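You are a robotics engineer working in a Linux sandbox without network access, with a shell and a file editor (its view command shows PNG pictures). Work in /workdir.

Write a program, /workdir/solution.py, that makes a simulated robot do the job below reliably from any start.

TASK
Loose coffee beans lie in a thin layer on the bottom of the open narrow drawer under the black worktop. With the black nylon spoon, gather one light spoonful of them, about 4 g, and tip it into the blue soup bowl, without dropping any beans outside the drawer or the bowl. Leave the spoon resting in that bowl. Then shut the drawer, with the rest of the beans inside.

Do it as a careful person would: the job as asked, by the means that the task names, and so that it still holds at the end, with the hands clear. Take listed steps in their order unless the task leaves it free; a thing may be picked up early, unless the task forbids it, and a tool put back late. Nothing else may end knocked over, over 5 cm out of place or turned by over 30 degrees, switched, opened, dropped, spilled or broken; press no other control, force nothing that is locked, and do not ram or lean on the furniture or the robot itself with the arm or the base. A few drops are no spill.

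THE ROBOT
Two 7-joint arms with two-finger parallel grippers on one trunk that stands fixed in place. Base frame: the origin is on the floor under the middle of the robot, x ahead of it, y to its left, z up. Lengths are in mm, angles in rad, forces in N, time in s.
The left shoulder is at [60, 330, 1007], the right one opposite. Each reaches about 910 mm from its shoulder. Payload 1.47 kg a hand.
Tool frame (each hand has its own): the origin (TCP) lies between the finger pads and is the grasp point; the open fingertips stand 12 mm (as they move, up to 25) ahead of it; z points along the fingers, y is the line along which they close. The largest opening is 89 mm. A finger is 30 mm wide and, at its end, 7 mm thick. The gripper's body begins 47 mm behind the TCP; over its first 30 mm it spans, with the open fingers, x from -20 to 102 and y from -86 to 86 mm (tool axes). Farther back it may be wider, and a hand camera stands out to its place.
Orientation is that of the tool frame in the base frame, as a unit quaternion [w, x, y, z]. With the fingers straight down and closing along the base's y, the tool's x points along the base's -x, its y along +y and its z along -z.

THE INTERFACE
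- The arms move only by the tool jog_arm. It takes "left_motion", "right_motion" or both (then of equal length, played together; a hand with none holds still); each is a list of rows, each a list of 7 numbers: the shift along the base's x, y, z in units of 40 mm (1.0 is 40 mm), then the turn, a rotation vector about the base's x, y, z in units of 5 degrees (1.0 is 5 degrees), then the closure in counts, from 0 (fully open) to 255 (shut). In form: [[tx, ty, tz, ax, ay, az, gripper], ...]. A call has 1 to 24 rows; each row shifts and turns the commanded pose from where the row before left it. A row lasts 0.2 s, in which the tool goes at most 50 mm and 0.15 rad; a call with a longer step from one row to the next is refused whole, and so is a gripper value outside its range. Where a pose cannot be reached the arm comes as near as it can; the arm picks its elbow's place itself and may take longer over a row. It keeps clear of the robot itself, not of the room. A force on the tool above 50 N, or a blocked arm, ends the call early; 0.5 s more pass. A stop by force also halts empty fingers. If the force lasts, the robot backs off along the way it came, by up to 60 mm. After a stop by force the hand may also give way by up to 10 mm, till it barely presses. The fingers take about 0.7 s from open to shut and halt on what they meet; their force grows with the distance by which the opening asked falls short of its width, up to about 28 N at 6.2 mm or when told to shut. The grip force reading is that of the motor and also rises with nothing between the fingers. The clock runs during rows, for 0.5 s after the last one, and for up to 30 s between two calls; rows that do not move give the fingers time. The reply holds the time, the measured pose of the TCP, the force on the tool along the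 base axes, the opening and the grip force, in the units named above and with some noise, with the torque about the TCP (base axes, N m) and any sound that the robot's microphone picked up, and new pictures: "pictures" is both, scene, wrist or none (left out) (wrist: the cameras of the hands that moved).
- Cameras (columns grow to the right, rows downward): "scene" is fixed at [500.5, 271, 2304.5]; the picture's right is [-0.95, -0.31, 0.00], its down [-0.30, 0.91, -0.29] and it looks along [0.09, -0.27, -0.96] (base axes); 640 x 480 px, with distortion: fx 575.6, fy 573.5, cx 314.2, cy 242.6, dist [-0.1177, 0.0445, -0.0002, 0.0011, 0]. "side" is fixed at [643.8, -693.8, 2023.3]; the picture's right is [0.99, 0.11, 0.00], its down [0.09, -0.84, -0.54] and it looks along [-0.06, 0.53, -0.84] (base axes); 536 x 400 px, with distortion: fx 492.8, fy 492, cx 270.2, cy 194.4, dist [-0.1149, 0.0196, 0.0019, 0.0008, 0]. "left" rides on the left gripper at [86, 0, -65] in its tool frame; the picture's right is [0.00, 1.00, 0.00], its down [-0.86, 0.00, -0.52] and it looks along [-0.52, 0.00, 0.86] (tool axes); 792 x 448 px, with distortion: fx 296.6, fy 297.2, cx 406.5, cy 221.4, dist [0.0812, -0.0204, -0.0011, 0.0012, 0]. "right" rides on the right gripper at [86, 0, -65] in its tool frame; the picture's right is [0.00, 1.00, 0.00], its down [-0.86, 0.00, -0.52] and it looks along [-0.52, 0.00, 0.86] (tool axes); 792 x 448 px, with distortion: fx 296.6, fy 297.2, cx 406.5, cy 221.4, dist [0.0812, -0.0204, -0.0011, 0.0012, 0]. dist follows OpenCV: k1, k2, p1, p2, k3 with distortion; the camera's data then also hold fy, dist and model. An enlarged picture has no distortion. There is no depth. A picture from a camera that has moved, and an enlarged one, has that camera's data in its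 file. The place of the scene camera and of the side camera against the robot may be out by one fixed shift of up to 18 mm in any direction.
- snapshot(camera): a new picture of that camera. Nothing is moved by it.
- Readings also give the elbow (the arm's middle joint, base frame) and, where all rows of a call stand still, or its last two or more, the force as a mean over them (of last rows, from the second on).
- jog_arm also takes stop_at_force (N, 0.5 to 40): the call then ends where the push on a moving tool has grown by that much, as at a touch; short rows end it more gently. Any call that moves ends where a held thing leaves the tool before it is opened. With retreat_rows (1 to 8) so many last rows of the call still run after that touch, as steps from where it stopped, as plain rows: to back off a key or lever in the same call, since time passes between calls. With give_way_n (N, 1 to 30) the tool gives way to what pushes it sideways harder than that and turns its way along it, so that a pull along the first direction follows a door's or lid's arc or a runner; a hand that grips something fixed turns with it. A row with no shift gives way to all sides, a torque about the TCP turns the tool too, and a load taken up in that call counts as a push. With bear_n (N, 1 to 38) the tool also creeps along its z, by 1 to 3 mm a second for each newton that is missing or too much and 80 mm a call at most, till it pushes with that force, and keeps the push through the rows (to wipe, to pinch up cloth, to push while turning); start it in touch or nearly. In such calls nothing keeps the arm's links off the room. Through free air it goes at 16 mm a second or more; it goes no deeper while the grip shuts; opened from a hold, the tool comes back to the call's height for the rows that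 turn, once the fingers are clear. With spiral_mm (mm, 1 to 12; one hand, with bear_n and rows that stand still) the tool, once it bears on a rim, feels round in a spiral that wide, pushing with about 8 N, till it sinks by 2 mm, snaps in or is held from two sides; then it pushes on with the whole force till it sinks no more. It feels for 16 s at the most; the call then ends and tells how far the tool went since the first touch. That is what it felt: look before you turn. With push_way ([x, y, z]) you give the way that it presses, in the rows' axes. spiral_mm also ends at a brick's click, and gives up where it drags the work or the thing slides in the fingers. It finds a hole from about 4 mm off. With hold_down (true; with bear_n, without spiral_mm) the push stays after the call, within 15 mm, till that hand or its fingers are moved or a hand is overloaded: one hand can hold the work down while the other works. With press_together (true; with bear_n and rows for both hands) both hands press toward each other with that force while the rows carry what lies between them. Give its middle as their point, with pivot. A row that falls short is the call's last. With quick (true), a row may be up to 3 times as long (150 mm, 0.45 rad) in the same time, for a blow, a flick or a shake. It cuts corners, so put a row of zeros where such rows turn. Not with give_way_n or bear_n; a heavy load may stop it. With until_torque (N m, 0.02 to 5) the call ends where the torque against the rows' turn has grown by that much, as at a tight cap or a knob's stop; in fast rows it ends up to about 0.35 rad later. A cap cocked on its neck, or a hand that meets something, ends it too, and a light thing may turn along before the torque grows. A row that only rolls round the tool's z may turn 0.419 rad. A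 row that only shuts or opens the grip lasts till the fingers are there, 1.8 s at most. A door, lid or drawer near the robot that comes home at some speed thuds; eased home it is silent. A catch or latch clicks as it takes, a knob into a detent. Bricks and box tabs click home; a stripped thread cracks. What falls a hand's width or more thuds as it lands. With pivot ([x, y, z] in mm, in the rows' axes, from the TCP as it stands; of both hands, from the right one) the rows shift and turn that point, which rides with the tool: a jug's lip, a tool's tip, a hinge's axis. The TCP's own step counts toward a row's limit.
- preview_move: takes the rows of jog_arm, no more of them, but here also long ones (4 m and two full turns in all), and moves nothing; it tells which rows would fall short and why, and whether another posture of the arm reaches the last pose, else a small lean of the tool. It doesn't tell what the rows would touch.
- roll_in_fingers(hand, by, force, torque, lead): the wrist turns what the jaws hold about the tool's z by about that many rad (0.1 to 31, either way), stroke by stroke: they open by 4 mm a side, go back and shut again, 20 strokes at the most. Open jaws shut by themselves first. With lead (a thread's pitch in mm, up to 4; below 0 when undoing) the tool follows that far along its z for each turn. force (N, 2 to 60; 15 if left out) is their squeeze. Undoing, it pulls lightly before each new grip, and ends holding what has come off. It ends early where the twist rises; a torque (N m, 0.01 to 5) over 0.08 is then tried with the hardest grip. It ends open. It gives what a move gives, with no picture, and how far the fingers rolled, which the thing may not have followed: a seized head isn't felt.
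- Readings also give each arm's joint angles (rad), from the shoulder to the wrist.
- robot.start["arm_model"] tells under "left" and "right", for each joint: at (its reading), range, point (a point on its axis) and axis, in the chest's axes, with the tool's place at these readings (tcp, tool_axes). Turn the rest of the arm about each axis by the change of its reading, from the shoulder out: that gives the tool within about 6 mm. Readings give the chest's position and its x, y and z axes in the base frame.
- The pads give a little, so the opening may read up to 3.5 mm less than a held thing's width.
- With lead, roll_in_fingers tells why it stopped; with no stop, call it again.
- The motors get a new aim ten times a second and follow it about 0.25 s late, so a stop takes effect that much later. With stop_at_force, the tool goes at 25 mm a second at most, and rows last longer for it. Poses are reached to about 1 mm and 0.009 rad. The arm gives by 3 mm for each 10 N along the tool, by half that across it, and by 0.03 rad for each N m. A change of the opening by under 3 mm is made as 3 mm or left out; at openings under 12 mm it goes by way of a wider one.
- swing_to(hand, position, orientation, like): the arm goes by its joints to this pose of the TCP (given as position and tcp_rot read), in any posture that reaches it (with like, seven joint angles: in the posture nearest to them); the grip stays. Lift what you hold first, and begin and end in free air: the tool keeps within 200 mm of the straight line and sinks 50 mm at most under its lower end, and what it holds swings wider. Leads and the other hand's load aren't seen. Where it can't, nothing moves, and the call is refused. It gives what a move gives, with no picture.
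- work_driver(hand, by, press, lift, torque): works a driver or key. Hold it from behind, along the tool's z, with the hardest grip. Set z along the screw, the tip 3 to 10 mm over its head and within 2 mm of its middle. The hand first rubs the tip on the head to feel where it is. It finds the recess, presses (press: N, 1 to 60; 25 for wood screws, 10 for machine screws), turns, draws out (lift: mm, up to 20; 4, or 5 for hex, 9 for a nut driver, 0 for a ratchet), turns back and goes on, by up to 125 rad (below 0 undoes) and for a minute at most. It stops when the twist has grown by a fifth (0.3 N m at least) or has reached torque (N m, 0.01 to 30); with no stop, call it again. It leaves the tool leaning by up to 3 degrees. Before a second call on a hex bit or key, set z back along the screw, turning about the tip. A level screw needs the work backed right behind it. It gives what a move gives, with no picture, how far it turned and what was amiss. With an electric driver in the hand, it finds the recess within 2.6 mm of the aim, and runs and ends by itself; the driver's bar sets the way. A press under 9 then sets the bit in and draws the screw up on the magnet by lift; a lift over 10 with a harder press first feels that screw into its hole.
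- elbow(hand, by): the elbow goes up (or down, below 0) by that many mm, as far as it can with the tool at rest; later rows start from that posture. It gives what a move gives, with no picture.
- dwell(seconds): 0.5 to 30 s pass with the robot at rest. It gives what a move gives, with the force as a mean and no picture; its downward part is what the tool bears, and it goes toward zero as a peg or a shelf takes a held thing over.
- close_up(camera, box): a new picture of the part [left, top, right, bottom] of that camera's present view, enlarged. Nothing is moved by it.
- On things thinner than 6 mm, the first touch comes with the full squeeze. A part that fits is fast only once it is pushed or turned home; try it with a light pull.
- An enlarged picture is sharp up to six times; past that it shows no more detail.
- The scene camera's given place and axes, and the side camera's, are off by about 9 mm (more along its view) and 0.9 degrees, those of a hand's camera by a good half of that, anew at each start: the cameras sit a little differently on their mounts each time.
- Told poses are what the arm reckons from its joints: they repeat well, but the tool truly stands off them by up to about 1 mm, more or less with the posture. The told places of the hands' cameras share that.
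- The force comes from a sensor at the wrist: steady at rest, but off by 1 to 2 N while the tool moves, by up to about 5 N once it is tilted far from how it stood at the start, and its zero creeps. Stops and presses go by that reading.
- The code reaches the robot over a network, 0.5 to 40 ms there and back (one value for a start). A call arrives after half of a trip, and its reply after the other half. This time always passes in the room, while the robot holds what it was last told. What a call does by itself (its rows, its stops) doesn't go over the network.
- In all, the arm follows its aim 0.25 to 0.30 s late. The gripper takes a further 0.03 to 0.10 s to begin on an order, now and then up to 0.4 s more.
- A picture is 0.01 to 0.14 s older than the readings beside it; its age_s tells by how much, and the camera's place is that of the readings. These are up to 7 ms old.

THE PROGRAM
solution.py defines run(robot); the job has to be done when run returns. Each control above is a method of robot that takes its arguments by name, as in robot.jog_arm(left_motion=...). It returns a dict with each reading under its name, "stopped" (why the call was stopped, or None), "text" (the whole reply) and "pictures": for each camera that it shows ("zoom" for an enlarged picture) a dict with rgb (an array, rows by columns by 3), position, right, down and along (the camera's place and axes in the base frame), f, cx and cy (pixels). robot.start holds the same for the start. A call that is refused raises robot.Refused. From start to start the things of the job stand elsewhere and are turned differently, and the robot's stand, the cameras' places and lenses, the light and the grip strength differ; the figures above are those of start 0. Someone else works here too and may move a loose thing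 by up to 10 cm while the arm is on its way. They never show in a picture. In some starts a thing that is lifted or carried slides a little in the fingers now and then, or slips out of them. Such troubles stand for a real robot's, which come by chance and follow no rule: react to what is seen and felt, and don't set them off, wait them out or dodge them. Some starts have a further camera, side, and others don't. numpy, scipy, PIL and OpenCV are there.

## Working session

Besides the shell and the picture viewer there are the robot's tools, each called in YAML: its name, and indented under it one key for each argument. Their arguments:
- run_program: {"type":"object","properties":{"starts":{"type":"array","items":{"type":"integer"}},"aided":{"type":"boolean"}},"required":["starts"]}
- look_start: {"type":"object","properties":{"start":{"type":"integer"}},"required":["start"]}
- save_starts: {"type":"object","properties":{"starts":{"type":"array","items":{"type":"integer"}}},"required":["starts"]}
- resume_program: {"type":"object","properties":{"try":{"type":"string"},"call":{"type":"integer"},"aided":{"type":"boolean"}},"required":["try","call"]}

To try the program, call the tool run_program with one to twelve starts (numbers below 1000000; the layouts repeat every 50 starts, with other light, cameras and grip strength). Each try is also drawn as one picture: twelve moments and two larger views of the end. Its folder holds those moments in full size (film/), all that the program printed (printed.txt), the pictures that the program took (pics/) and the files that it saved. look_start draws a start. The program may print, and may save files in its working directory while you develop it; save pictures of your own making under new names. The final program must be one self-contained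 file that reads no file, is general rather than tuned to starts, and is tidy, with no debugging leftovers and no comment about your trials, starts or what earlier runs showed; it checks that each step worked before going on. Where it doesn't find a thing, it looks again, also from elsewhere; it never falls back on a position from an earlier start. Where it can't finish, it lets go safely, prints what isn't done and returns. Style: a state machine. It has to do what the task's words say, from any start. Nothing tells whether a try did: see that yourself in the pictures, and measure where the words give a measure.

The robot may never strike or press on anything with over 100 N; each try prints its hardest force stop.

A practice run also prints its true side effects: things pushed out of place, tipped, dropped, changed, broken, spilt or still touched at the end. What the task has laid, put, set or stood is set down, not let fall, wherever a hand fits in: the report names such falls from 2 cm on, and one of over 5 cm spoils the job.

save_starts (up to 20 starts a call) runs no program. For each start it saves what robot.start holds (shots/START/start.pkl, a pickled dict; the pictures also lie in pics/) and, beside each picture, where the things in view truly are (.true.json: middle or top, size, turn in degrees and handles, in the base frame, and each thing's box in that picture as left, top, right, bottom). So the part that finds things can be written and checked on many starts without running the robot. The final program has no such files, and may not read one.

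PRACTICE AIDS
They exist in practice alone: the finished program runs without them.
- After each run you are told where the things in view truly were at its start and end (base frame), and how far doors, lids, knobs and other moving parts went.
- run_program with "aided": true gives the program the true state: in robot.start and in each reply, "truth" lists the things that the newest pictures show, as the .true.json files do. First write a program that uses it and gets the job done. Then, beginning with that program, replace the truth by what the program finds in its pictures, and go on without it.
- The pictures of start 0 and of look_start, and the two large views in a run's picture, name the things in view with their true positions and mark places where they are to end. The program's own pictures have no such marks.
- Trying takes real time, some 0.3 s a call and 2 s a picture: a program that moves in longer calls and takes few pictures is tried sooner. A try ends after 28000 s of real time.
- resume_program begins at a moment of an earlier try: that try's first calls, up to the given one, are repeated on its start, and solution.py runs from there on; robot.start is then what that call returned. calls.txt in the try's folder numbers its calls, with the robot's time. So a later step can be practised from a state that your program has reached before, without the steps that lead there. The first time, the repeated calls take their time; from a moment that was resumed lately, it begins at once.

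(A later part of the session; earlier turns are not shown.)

View /tmp/b.png

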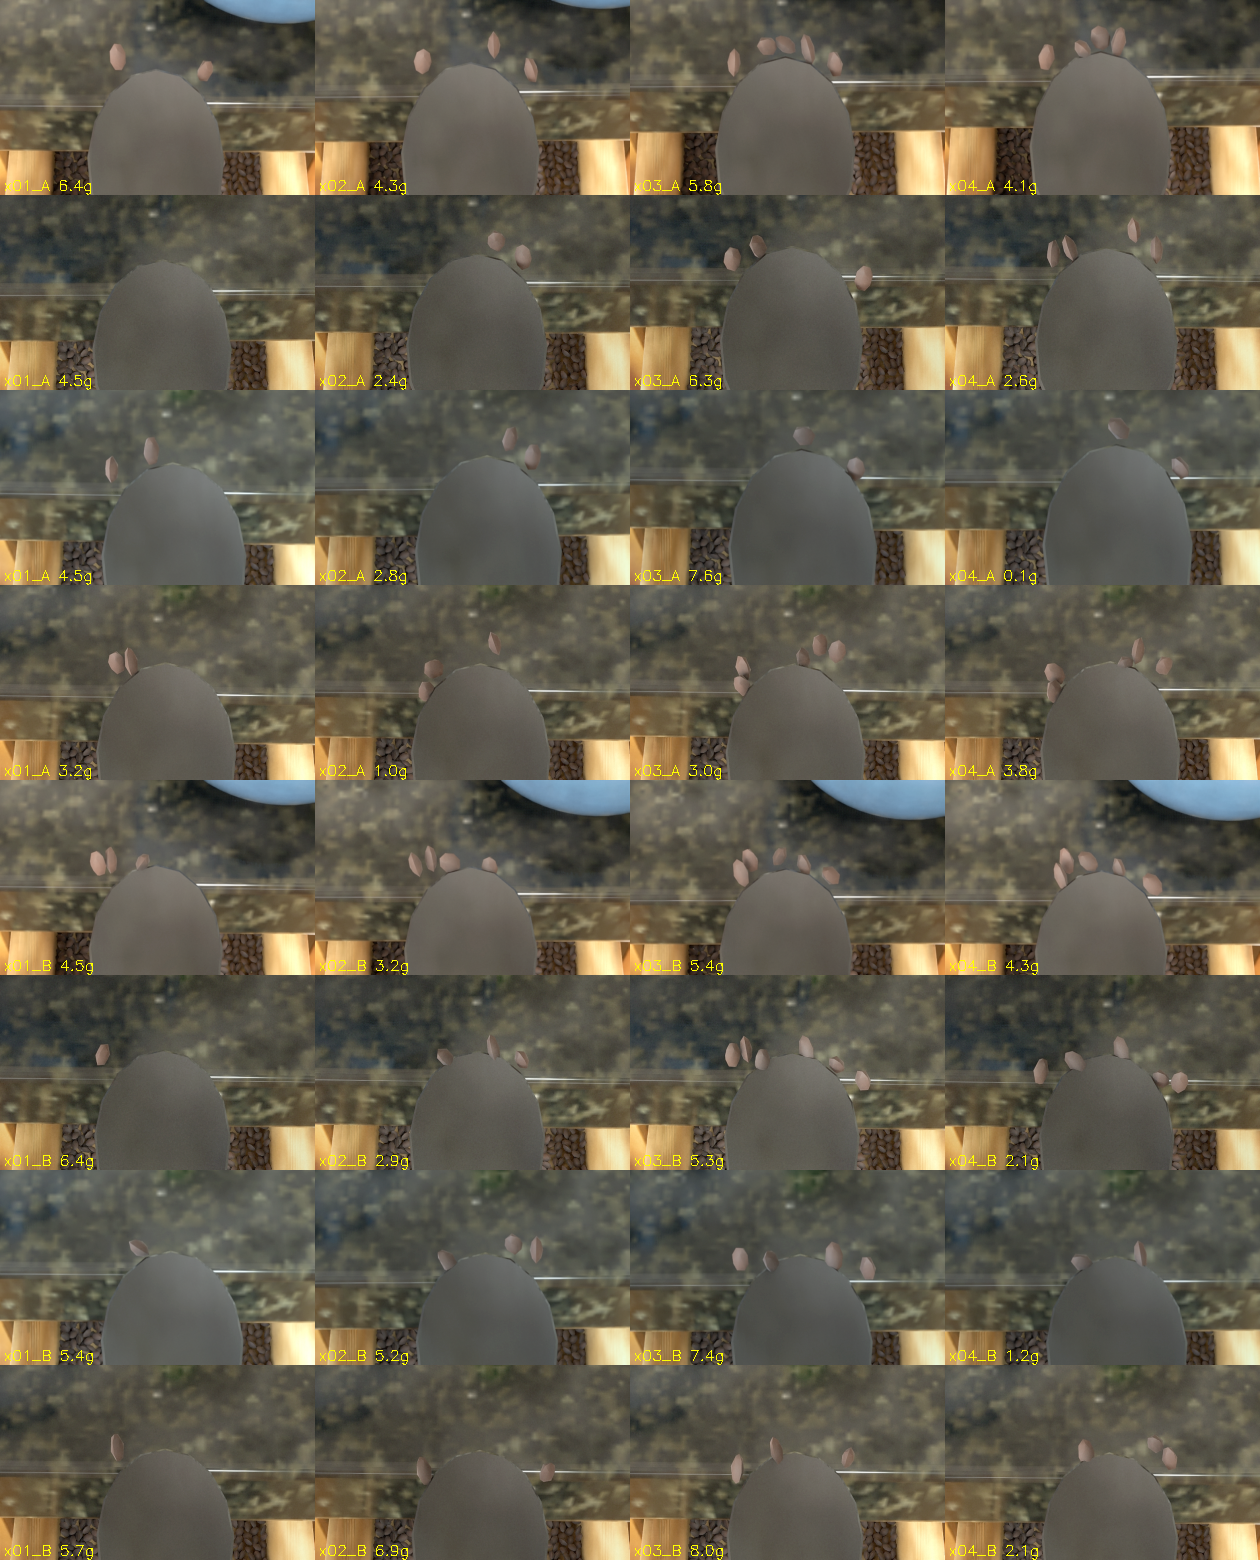

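```bash
cd /workdir && cmp solution.py dev/final_v6.py && echo same; wc -l src/*.py; ls runs | tail -5
```

```text
same
  122 src/a_geometry.py
   84 src/b_view.py
   59 src/c_drawer.py
   50 src/d_calib.py
  196 src/e_things.py
  158 src/f_arm.py
  255 src/g_room.py
  609 src/j_job.py
 1533 total
083_start325
084_start11
084_start15
084_start25
084_start325
```

```bash
cd /workdir && cat src/j_job.py
```

```text
class Job:
    """The state machine. Each state is a method that returns the next state, or None at the end."""

    MOST_VISITS = 24
    WORKTOP_AREA = ((0, 520), (-140, 800))
    LAY_STYLES = ((24, 133), (22, 133), (20, 131), (18, 128), (16, 124), (13, 118), (9, 112))   # pitch, length inside
    PUSH_STYLES = ((65, -22, 30), (75, -45, 38), (80, -65, 48), (65, -10, 20), (65, 20, 20))    # y, twist and lean
    TIP, LAY, SHUT = "tip the beans into the bowl", "leave the spoon in the bowl", "shut the drawer"

    def __init__(self, robot):
        self.robot = robot
        self.room = Room()
        self.hand, self.other_hand = (Hand(robot, side) for side in ("right", "left"))
        self.planner, self.other_planner = (Planner(hand.arm, self.room) for hand in (self.hand, self.other_hand))
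        self.scooper = None     # the planner of the hand that is to scoop
        self.drawer_view = None
        self.views = []         # the newest views of the worktop
        self.spoon = None       # its pose where it was last seen lying
        self.held = None        # the tool's pose in the frame of the spoon, while that is held
        self.tried = []         # grips that did not work
        self.bowl_shift = np.zeros(3)
        self.scoops = 0
        self.stroke = 16.0      # how far the spoon is pushed along the drawer's bottom
        self.loaded = False
        self.heaps_judged = 0
        self.shed_pitch = 0.0   # the steepest that the heap on the spoon has been tilted
        self.push_style = None
        self.to_do = [self.TIP, self.LAY, self.SHUT]

    def run(self):
        state, visits = self.begin, Counter()
        answers_to_trouble = iter((self.start_over, self.start_over, self.give_up))
        while state is not None:
            visits[state.__name__] += 1
            try:
                if visits[state.__name__] > self.MOST_VISITS:
                    raise Trouble("too many tries")
                state = state()
            except SpoonLost:
                print("The spoon has slipped out of the fingers.")
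                state = self.recover
            except (Trouble, self.robot.Refused) as reason:
                print(f"Trouble in {state.__name__}: {reason}")
                state = next(answers_to_trouble, None)
        if self.to_do:
            print(f"Not done: {', '.join(self.to_do)}.")

    # ---- moving and looking

    def go(self, goal, **options):
        stopped = self.hand.move(goal, **options)
        if stopped:
            raise Trouble(stopped)

    def travel(self, goal):
        """Swings the empty hand to a pose in free air, by way of a high one if things are in between."""
        def clear(a, b):
            poses = self.hand.arm.poses(np.linspace(a, b, 20))
            gaps = self.room.clearance(poses, hand_spheres(FULL_OPENING))
            heights = [pose.p[2] for pose in poses]
            return gaps.min() >= min(gaps[0], gaps[-1], 45) - 5 and min(heights) >= min(heights[0], heights[-1]) - 15

        joints, reached = self.hand.arm.solve([goal])
        if not reached[0]:
            raise Trouble("a pose is out of reach")
        if not clear(self.hand.read("joint angles"), joints[0]):
            outward = self.planner.outward((goal.p + self.hand.aim.p) / 2)
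            high = Pose.at(self.hand.arm.shoulder + 500 * outward + 220 * Z, heading(outward)) @ pinch(0, 30)
            self.swing(high, self.hand.arm.solve([high])[0][0])
        self.swing(goal, joints[0])

    def swing(self, goal, joints):
        """A long swing is made in parts, so that it keeps to the way that was checked."""
        start = self.hand.read("joint angles")
        postures = np.linspace(start, joints, int(np.abs(joints - start).max() / 1.3) + 2)[1:]
        for pose, posture in zip(self.hand.arm.poses(postures)[:-1] + [goal], postures):
            stopped = self.hand.swing(pose, posture)
            if stopped:
                raise Trouble(stopped)

    def change_hands(self):
        """Takes the working hand out of the way and goes on with the other."""
        self.swing(self.hand.arm.poses(self.hand.parking[None])[0], self.hand.parking)
        self.hand, self.other_hand = self.other_hand, self.hand
        self.planner, self.other_planner = self.other_planner, self.planner

    def look_at(self, target, height=320.0, twist=0.0):
        """A view of the target from as nearly above it as the arm can get."""
        outward = self.planner.outward(target)
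        distance = (target - self.hand.arm.shoulder) @ outward
        tools = []
        for short in np.unique(np.maximum(distance - np.arange(450, 731, 40), 0)):
            camera = target - short * outward + height * Z
            along = unit(target - camera)
            right = unit(np.cross(along, turn(Z, twist) @ outward))
            axes = np.column_stack([right, np.cross(along, right), along]) @ CAMERA_AXES
            tools.append(Pose(camera - axes @ CAMERA_PLACE, axes))
        for tool in itertools.compress(tools, self.planner.usable(tools, FULL_OPENING, 40.0)):
            with contextlib.suppress(self.robot.Refused):
                self.travel(tool)
                self.hand.wait()
                return self.hand.look()
        raise Trouble("no place to look from")

    def look_around(self):
        """Takes views of the worktop, which also show how the camera sits on the hand. Returns that correction."""
        self.views = [self.look_at(self.worktop(x, y), height, twist) for x, y, height, twist in
                      ((130, 80, 320, -20), (110, 320, 280, 45), (210, 400, 340, 0))]
        correction = calibrate(self.views, self.room.kitchen)
        self.hand.mount = (self.hand.mount or Pose()) @ correction
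        for view in self.views:
            view.camera = view.camera @ correction
        self.planner.choose_pen(self.views[0])
        return correction

    def fixed_views(self):
        return [View(self.robot.snapshot(camera=name)["pictures"][name])
                for name in ("scene", "side") if name in self.robot.start["pictures"]]

    def worktop(self, x, y):
        return self.room.kitchen([x, y, WORKTOP_Z])

    def bowl_moved(self, view):
        """Updates the bowl's place if the view shows it, and tells whether it has changed."""
        before, bowl = self.room.bowl, find_bowl(view, self.room.kitchen)
        if bowl is not None:
            self.room.bowl = bowl
        return bowl is not None and (before is None or np.linalg.norm(bowl - before) > 8)

    # ---- finding things

    def begin(self):
        self.change_hands()
        return self.find_drawer

    def find_drawer(self):
        def guesses():
            yield from sorted((spot_drawer(view) for view in self.fixed_views()), key=lambda guess: -guess[1])
            for y in (-100, 150):
                yield spot_drawer(self.look_at(np.array([430.0, y, DRAWER_WALL_Z]), 520.0, 50.0))

        for rough, score in guesses():
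            self.room.kitchen = rough @ Pose(USUAL_OPENING * X)
            if score < 0.55:
                continue
            if len(self.planner.scoop_spots()) < min(len(self.other_planner.scoop_spots()), 2):
                self.change_hands()
            self.scooper = self.planner
            target = rough([150, 0, DRAWER_WALL_Z])
            self.drawer_view = self.look_at(target, 350.0, wrap(rough.yaw - heading(self.planner.outward(target))))
            drawer = measure_drawer(self.drawer_view, spot_drawer(self.drawer_view)[0] @ Pose(15 * X))
            if drawer is not None:
                self.room.kitchen = drawer @ Pose(USUAL_OPENING * X)
                return self.survey
        raise Trouble("the open drawer was not found")

    def survey(self):
        """Measures the drawer and the worktop's edge, now with the camera's true pose."""
        self.drawer_view.camera = self.drawer_view.camera @ self.look_around()
        drawer = measure_drawer(self.drawer_view, self.room.kitchen @ Pose(self.room.drawer_x * X))
        kitchen = drawer and (measure_worktop(self.views, drawer)
                              or measure_worktop([self.look_at(self.worktop(20, 400))], drawer))
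        if kitchen is None:
            raise Trouble("the drawer and the worktop's edge could not be measured")
        self.room.kitchen, self.room.drawer_x = kitchen, kitchen.inverse()(drawer.p)[0]
        return self.find_bowl

    def find_bowl(self):
        self.room.bowl = self.search_for_bowl()
        return self.find_spoon

    def search_for_bowl(self):
        def views():
            yield from self.views
            for view in self.fixed_views():
                guess = find_bowl(view, self.room.kitchen)
                if guess is not None:
                    yield self.look_at(guess, 280.0)
            for y in (0, 200, 400):
                yield self.look_at(self.worktop(130, y))

        for view in views():
            bowl = find_bowl(view, self.room.kitchen)
            if bowl is not None:
                return bowl
        raise Trouble("the blue bowl was not found")

    def find_spoon(self):
        def search(view):
            return find_spoon(view, self.room.kitchen, WORKTOP_Z + SPOON_HEIGHT, self.WORKTOP_AREA)

        def guesses():
            yield from sorted(map(search, self.views), key=lambda fit: -fit.whole)[:1]
            yield from (Fit(fit.pose, min(fit.whole, 0.5)) for fit in map(search, self.fixed_views()))
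            for x, y in ((210, 400), (60, 250), (60, 600), (330, 450), (180, 720), (200, 0)):
                yield search(self.look_at(self.worktop(x, y)))

        for fit in guesses():
            for twist in (0, 40):
                if 0.3 < fit.whole < 0.6:
                    fit = search(self.look_at(fit.pose(-X * SPOON_LENGTH / 2), 290.0, twist))
            if fit.whole >= 0.6:
                self.spoon, self.views = fit.pose, []
                return self.get_ready
        raise Trouble("the spoon was not found on the worktop")

    def get_ready(self):
        """The spoon has to lie so that it can be taken like a pen, and the bowl has to be within its reach."""
        if not self.scooper.can_use([self.spoon])[0]:
            return self.shift_spoon
        way = self.scooper.way_into_reach()
        if way is None:
            return self.take_spoon
        in_the_way = self.room.clearance([self.spoon.shifted(-way)], SPOON_SPHERES)[0] < 5
        return self.shift_spoon if in_the_way else self.fetch_bowl

    def look_again(self):
        """Takes a new view of where the spoon should lie."""
        self.hand.set_opening(FULL_OPENING)
        self.views = [self.look_at(self.spoon(-X * SPOON_LENGTH / 2), 300.0)]
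        self.bowl_moved(self.views[0])
        return self.find_spoon

    # ---- a bowl that stands too far off

    def fetch_bowl(self):
        self.slide_bowl(self.scooper.way_into_reach())
        return self.get_ready

    def return_bowl(self):
        self.slide_bowl(-self.bowl_shift)
        return self.check_spoon

    def slide_bowl(self, way):
        """The helping hand slides the bowl by its rim, and the scooping hand sees how far it went."""
        if self.planner is self.scooper:
            self.change_hands()
        hand, tool, before = self.hand, self.scooper.rim_grip(), self.room.bowl
        self.travel(self.planner.approach(tool))
        seen = find_bowl(hand.look(), self.room.kitchen)
        still_there = seen is not None and np.linalg.norm(seen - before) < 18
        if still_there:
            hand.order_opening(Grip.opening)
            self.go(backed(tool, Planner.NEAR))
            if not hand.feel(Planner.NEAR * tool.r[:, 2], 4.0):
                hand.shut_gently()
                hand.feel(way, 15.0)
            self.let_go()
            hand.set_opening(FULL_OPENING)
        self.change_hands()
        self.views = [self.look_at(before + way / 2, 280.0)]
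        self.room.bowl = self.search_for_bowl()
        if still_there:
            self.bowl_shift += self.room.bowl - before

    # ---- picking up the spoon

    def come_down(self, way):
        """Brings the fingertips down to the worktop for a grip or rake, checking that nothing has moved."""
        hand = self.hand
        self.travel(self.planner.approach(self.spoon @ way.before))
        for near in (False, True):
            view = hand.look()
            fit = fit_spoon(view, self.spoon, LYING_MOVES)
            if self.bowl_moved(view) or fit.visible < 0.42:
                if near:
                    self.back_off()
                return False
            self.spoon = fit.pose
            tool = fit.pose @ way.before
            hand.order_opening(way.opening)
            self.go(tool.shifted(7 * Z) if near else backed(tool, Planner.NEAR), speed=50 if near else 110)

        shortening = -fingertip_shortening(way.opening) * tool.r[2, 2]
        touch_z = tool.p[2] - FINGERTIP_GAP - shortening
        for _ in range(2):
            if hand.aim.p[2] > touch_z + 2.5:
                hand.feel((touch_z - 3.5 - hand.aim.p[2]) * Z, 3.5, 1.0)
        if hand.aim.p[2] > touch_z + 3.5:
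            self.back_off()
            return False
        hand.follow([hand.aim.shifted((max(touch_z - 1.5 - hand.aim.p[2], 0) + shortening + FINGERTIP_GAP) * Z)])
        return True

    def pick(self, grip):
        """Shuts on the handle and lifts the spoon a little. Returns whether that worked."""
        if self.come_down(grip):
            self.hand.shut_gently()
            if abs(self.hand.opening - handle_width(grip.from_tip)) < 4:
                self.held = grip.held
                self.spoon = self.carried
                self.carry(self.spoon.shifted(Planner.LIFT * Z), speed=25)
                return True
            self.let_go()
        self.tried.append(grip)
        return False

    def let_go(self):
        self.held = None
        self.hand.set_opening(Grip.opening)
        self.back_off()

    def back_off(self):
        approach = self.planner.approach(self.hand.aim)
        self.hand.move(self.hand.aim.towards(approach, 0.25), speed=60)
        if self.hand.move(approach):
            self.hand.move(approach)

    def carry(self, spoon, speed=110.0, spin=24.0):
        """Moves the held spoon to this pose."""
        self.check_hold(self.hand.move(spoon @ self.held, speed, spin, about=self.held.inverse()))

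    def check_hold(self, stopped=None):
        if stopped:
            self.hand.wait()
        if self.hand.opening < 4:
            raise SpoonLost()
        if stopped:
            raise Trouble(stopped)

    @property
    def carried(self):
        return self.hand.aim @ self.held.inverse()

    def shift_spoon(self):
        """Brings the spoon nearer to lying so that it can be taken like a pen."""
        places = self.scooper.resting_places()
        helper = self.other_planner if self.planner is self.scooper else self.planner
        planner, way = plan_shift(self.scooper, helper, self.spoon, places, self.tried)
        if way is None:
            raise Trouble("the spoon lies out of reach")
        if planner is not self.planner:
            self.change_hands()
        if self.hand.mount is None:
            self.look_around()
        if isinstance(way, Rake):
            self.rake(way)
        elif self.pick(way):
            self.lay_elsewhere(way, places)
        return self.look_again

    def rake(self, rake):
        if self.come_down(rake):
            tools = rake.stroke(self.spoon)[0]
            rise = self.hand.aim.p[2] - tools[0].p[2] + 0.4
            self.hand.follow([tool.shifted(rise * Z) for tool in tools[1:]], stop_at_force=10)
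            self.hand.follow([self.hand.aim.shifted(8 * unit(tools[-2].p - tools[-1].p) + 8 * Z)])
            self.back_off()

    def lay_elsewhere(self, grip, places):
        ways = (way for _, way in self.planner.carries(self.spoon, grip, places))
        way = next(filter(self.hand.can_follow, ways), None)
        if way is None:
            self.tried.append(grip)
        else:
            self.check_hold(self.hand.move(way[-1], about=grip.held.inverse() @ Pose(-X * SPOON_LENGTH / 2)))
        self.carry(self.carried.shifted((0.5 - Planner.LIFT) * Z), speed=15)
        self.spoon = self.carried
        self.let_go()

    def take_spoon(self):
        if self.planner is not self.scooper:
            self.change_hands()
        if not self.pick(self.planner.pen):
            return self.look_again
        self.look_at_dish()
        self.carry(self.carried.shifted((CARRY_Z - self.carried.p[2]) * Z), speed=70)
        return self.go_to_drawer if self.TIP in self.to_do else self.go_to_bowl

    def look_at_dish(self):
        """Sees how the held spoon now sits in the fingers, and returns the areas of the beans on it."""
        picture = self.robot.start["pictures"][self.hand.side]
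        half = 0.62 * picture["f"]
        view = self.hand.look([picture["cx"] - half, 0, picture["cx"] + half, picture["cy"] + 0.1 * picture["f"]])
        self.check_hold()
        spoon = fit_held_spoon(view, view.tool @ self.held.inverse(), self.loaded)
        self.held = spoon.inverse() @ view.tool
        return bean_areas(view, spoon)

    # ---- the beans

    def go_to_drawer(self):
        """Takes the spoon along the worktop and then out over the drawer."""
        corner = self.room.kitchen([50, 70, CARRY_Z])
        self.carry(Pose.at(corner, heading(self.planner.outward(corner))) @ Pose(X * SPOON_LENGTH / 2))
        self.carry(self.room.at(-40, 0, CARRY_Z))
        self.look_at_dish()
        self.carry(self.room.at(-70, 0, 830, 8))
        return self.scoop

    def scoop(self):
        """Scoops at the next spot in the drawer where the arm has room."""
        spots = self.planner.scoop_spots() or SCOOP_SPOTS
        for _ in spots:
            down, up = self.room.scooping(spots[self.scoops % len(spots)], self.stroke)
            self.scoops += 1
            if self.hand.can_follow([spoon @ self.held for spoon in (down + up)[::3] + up[-1:]]):
                self.carry(down[0])
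                self.loaded, self.shed_pitch = True, 0.0
                for part in (down[1:], up):
                    self.check_hold(self.hand.follow([spoon @ self.held for spoon in part]))
                return self.judge_heap
        raise Trouble("the beans are out of reach")

    def judge_heap(self):
        """Measures the heap over the drawer, clear of the bowl and with the dark worktop behind it."""
        bowl_x, bowl_y, _ = self.room.kitchen.inverse()(self.room.bowl)
        lane = np.copysign(30, -bowl_y) if np.hypot(bowl_x, bowl_y) < 120 else 0.0
        back = max(BOWL_RADIUS + 30 - np.hypot(bowl_x + 28, bowl_y - lane), 0)
        self.carry(self.room.at(-28 - back, lane, WORKTOP_Z + 40 + back), 50, 10)
        excess = heap_grams(self.look_at_dish()[0]) - WANTED_GRAMS
        self.heaps_judged += 1
        if abs(excess) < min(0.45 + 0.05 * self.heaps_judged, 1.0):
            self.carry(self.room.at(-28 - back, lane, CARRY_Z), 45, 10)
            return self.go_to_bowl
        if not self.shed_pitch:
            self.stroke = np.clip(self.stroke - 3 * excess, 10, 55)
        if excess > 0:
            self.shed_pitch = min(max(self.shed_pitch, 10) + 2 + 2.2 * excess, 40)
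            return self.shed
        self.carry(self.room.at(-70, 0, 830, 8), 70)
        return self.scoop

    def shed(self):
        """Lets some beans roll off the tip, low over the layer."""
        self.carry(self.room.at(-60, 0, 825, 6), 70)
        self.carry(self.room.at(-100, 0, 785, self.shed_pitch), 50, 10)
        self.carry(self.room.at(-60, 0, 825), 50, 12)
        return self.judge_heap

    def at_bowl(self, beyond, z, pitch=CARRY_PITCH, roll=0.0):
        """The spoon pointing away from the shoulder, its tip so far beyond the bowl's middle."""
        outward = self.planner.outward(self.room.bowl)
        return Pose.at(self.room.bowl * [1, 1, 0] + beyond * outward + z * Z, heading(outward), pitch, roll)

    def first_in_reach(self, spoons):
        """The first of these poses of the held spoon that the arm can come down to."""
        for spoon in spoons:
            if self.hand.can_follow([spoon.shifted(12 * Z) @ self.held, spoon @ self.held]):
                return spoon
        raise Trouble("the bowl is out of reach")

    def go_to_bowl(self):
        """Carries the spoon over the bowl and makes sure that the bowl is still there."""
        def views():
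            yield self.hand.look()
            self.carry(self.at_bowl(-60, CARRY_Z + 110), 45, 10)
            yield self.hand.look()
            yield from self.fixed_views()

        self.carry(self.at_bowl(0, CARRY_Z), 45, 10)
        for count, view in enumerate(views()):
            if find_bowl(view, self.room.kitchen) is not None:
                if self.bowl_moved(view) or count:
                    return self.go_to_bowl
                return self.tip if self.TIP in self.to_do else self.lay_spoon
        raise Trouble("the bowl is no longer to be seen")

    def tip(self):
        """Lowers the dish under the rim and rolls it over to the side that has more room."""
        if self.look_at_dish()[0] < WANTED_AREA / 2:
            print("The beans have left the spoon on the way to the bowl.")
            return self.go_to_drawer
        lowered = self.first_in_reach(self.at_bowl(2 * pitch - 27, BOWL_RIM_Z + 14 - 1.25 * pitch, pitch)
                                      for pitch in (16, 12, 8))
        self.carry(lowered, 35, 10)

        def rolling(roll):
            return [lowered @ Pose(r=turn(X, angle)) @ self.held for angle in np.linspace(0, roll, 7)[1:]]

        def lack_of_room(roll):
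            return max(30 - self.room.clearance(rolling(roll), hand_spheres(20)[8:]).min(), 0)

        for roll in sorted((65, -65), key=lack_of_room):
            if self.hand.can_follow(rolling(roll)):
                self.carry(lowered @ Pose(r=turn(X, roll)), 70, 22)
                self.carry(lowered)
                self.loaded = False
                if self.look_at_dish()[1] < 100:
                    self.to_do.remove(self.TIP)
                    return self.lay_spoon
        raise Trouble("the beans stay on the spoon")

    def lay_spoon(self):
        """Lets go with the handle on the rim and the dish as low in the bowl as the arm reaches."""
        def leaning(pitch, inside):
            spoon = self.at_bowl(2 - BOWL_RADIUS, BOWL_RIM_Z + 9, pitch) @ Pose(inside * X)
            return spoon.shifted(max(BOWL_RIM_Z + 3 - (spoon @ self.held)(FINGER_CORNER)[2], 0) * Z)

        laid = self.first_in_reach(itertools.starmap(leaning, self.LAY_STYLES))
        self.carry(laid.shifted(12 * Z), 50)
        self.carry(laid, 12)
        self.let_go()
        return self.check_spoon

    def check_spoon(self):
        self.hand.set_opening(FULL_OPENING)
        for twist in (0, 35):
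            self.views = [self.look_at(self.at_bowl(-40, BOWL_RIM_Z).p, 260.0, twist)]
            self.bowl_moved(self.views[0])
            if handle_on_rim(self.views[0], self.room.bowl):
                self.to_do = [self.SHUT]
                return self.return_bowl if np.linalg.norm(self.bowl_shift) > 20 else self.go_to_front
        self.to_do = [self.LAY, self.SHUT]
        return self.find_spoon

    # ---- the drawer

    def pushing(self, x, style=PUSH_STYLES[0]):
        """The tool with its shut fingertips at this x, beside the knob; it levels out towards the worktop."""
        y, twist, lean = (np.interp(x, [-300, -60], ends) for ends in zip(style, (65, -22, 72)))
        axes = pinch(0, lean, twist).r
        tips = grid([-15, 15], [-7, 7], [25]).reshape(-1, 3) @ axes.T
        return self.room.kitchen @ Pose([x, y, 815] - tips[tips[:, 0].argmax()], axes)

    def go_to_front(self):
        """Comes down between the robot and the drawer's front, with a hand and in a style that have room there."""
        start = self.room.drawer_x - PANEL_DEPTH - 25
        high = self.pushing(start + 80).shifted(280 * Z + 40 * Y)
        if self.hand.arm.solve([high])[1][0]:
            self.travel(high)
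            self.hand.order_opening(0.0)
            for style in self.PUSH_STYLES:
                way = [self.pushing(x, style) for x in np.linspace(start, PANEL_SHUT_X + 14, 14)]
                above = way[0].shifted(130 * Z)
                if self.hand.can_follow([self.hand.aim.towards(above, 0.5), above, above.shifted(-65 * Z), *way]):
                    self.go(above)
                    self.go(way[0])
                    self.push_style = style
                    return self.push_drawer
        self.change_hands()
        return self.go_to_front

    def push_drawer(self):
        xs = np.arange(self.room.drawer_x - PANEL_DEPTH - 20, -50, 4.5)
        stopped = self.hand.follow([self.pushing(x, self.push_style) for x in xs], stop_at_force=40)
        if stopped:
            raise Trouble(stopped)
        return self.ease_home

    def ease_home(self):
        """Pushes the last stretch slowly, and harder only where the drawer halts short of the cabinet's front."""
        inward = self.room.kitchen.r[:, 0]

        def gap():
            return (self.pushing(PANEL_SHUT_X).p - self.hand.pose.p) @ inward

        home = any(self.hand.feel((max(gap(), 0) + 14) * inward, force, 1.8) and gap() < 4 and force > 8
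                   for force in (8, 16, 28, 38))
        self.hand.move(self.hand.aim.shifted(-150 * inward + 40 * Z))
        if not home:
            raise Trouble("the drawer does not go home")
        self.to_do.remove(self.SHUT)
        return None

    # ---- when something goes wrong

    def rise(self):
        """Lifts the hand, and what it holds, clear of the drawer and the bowl."""
        lowest = self.hand.aim(FINGER_CORNER) if self.held is None else self.carried.p
        way = max(CARRY_Z - lowest[2], 0) * Z - 25 * self.planner.outward(lowest)
        self.hand.move(self.hand.aim.shifted(way), speed=45)

    def recover(self):
        """Looks for the spoon under the place where it slipped out."""
        self.spoon = Pose.at(self.carried.p * [1, 1, 0] + (WORKTOP_Z + SPOON_HEIGHT) * Z, self.carried.yaw)
        self.held, self.loaded = None, False
        self.rise()
        return self.look_again if self.TIP in self.to_do else self.check_spoon

    def start_over(self):
        """Gets clear and takes up the first step that is not done."""
        if self.room.bowl is None:
            return self.find_drawer
        self.rise()
        if self.held is None:
            self.hand.set_opening(FULL_OPENING)
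            return self.find_spoon if self.LAY in self.to_do else self.go_to_front
        if self.TIP not in self.to_do:
            return self.go_to_bowl
        if self.loaded:
            self.carry(self.room.at(-55, 0, CARRY_Z), 45, 10)
            return self.judge_heap
        self.put_back()
        return self.look_again

    def put_back(self):
        """Lays the spoon down where it was taken."""
        self.carry(self.spoon.shifted((CARRY_Z - self.spoon.p[2]) * Z))
        self.carry(self.spoon.shifted(20 * Z), 60)
        self.hand.feel(-20 * Z, 4.0, 2.0)
        self.let_go()

    def give_up(self):
        """Pours back the beans and puts down the spoon, if the hand holds them."""
        if self.held is not None:
            self.rise()
            if self.loaded:
                self.carry(self.room.at(-55, 0, CARRY_Z), 45, 10)
                self.carry(self.room.at(-60, 0, 825), 70)
                self.carry(self.room.at(-100, 0, 785, 55), 50, 12)
                self.carry(self.room.at(-60, 0, 850, 12))
                self.rise()
            self.put_back()
        return None


def run(robot):
    Job(robot).run()
```

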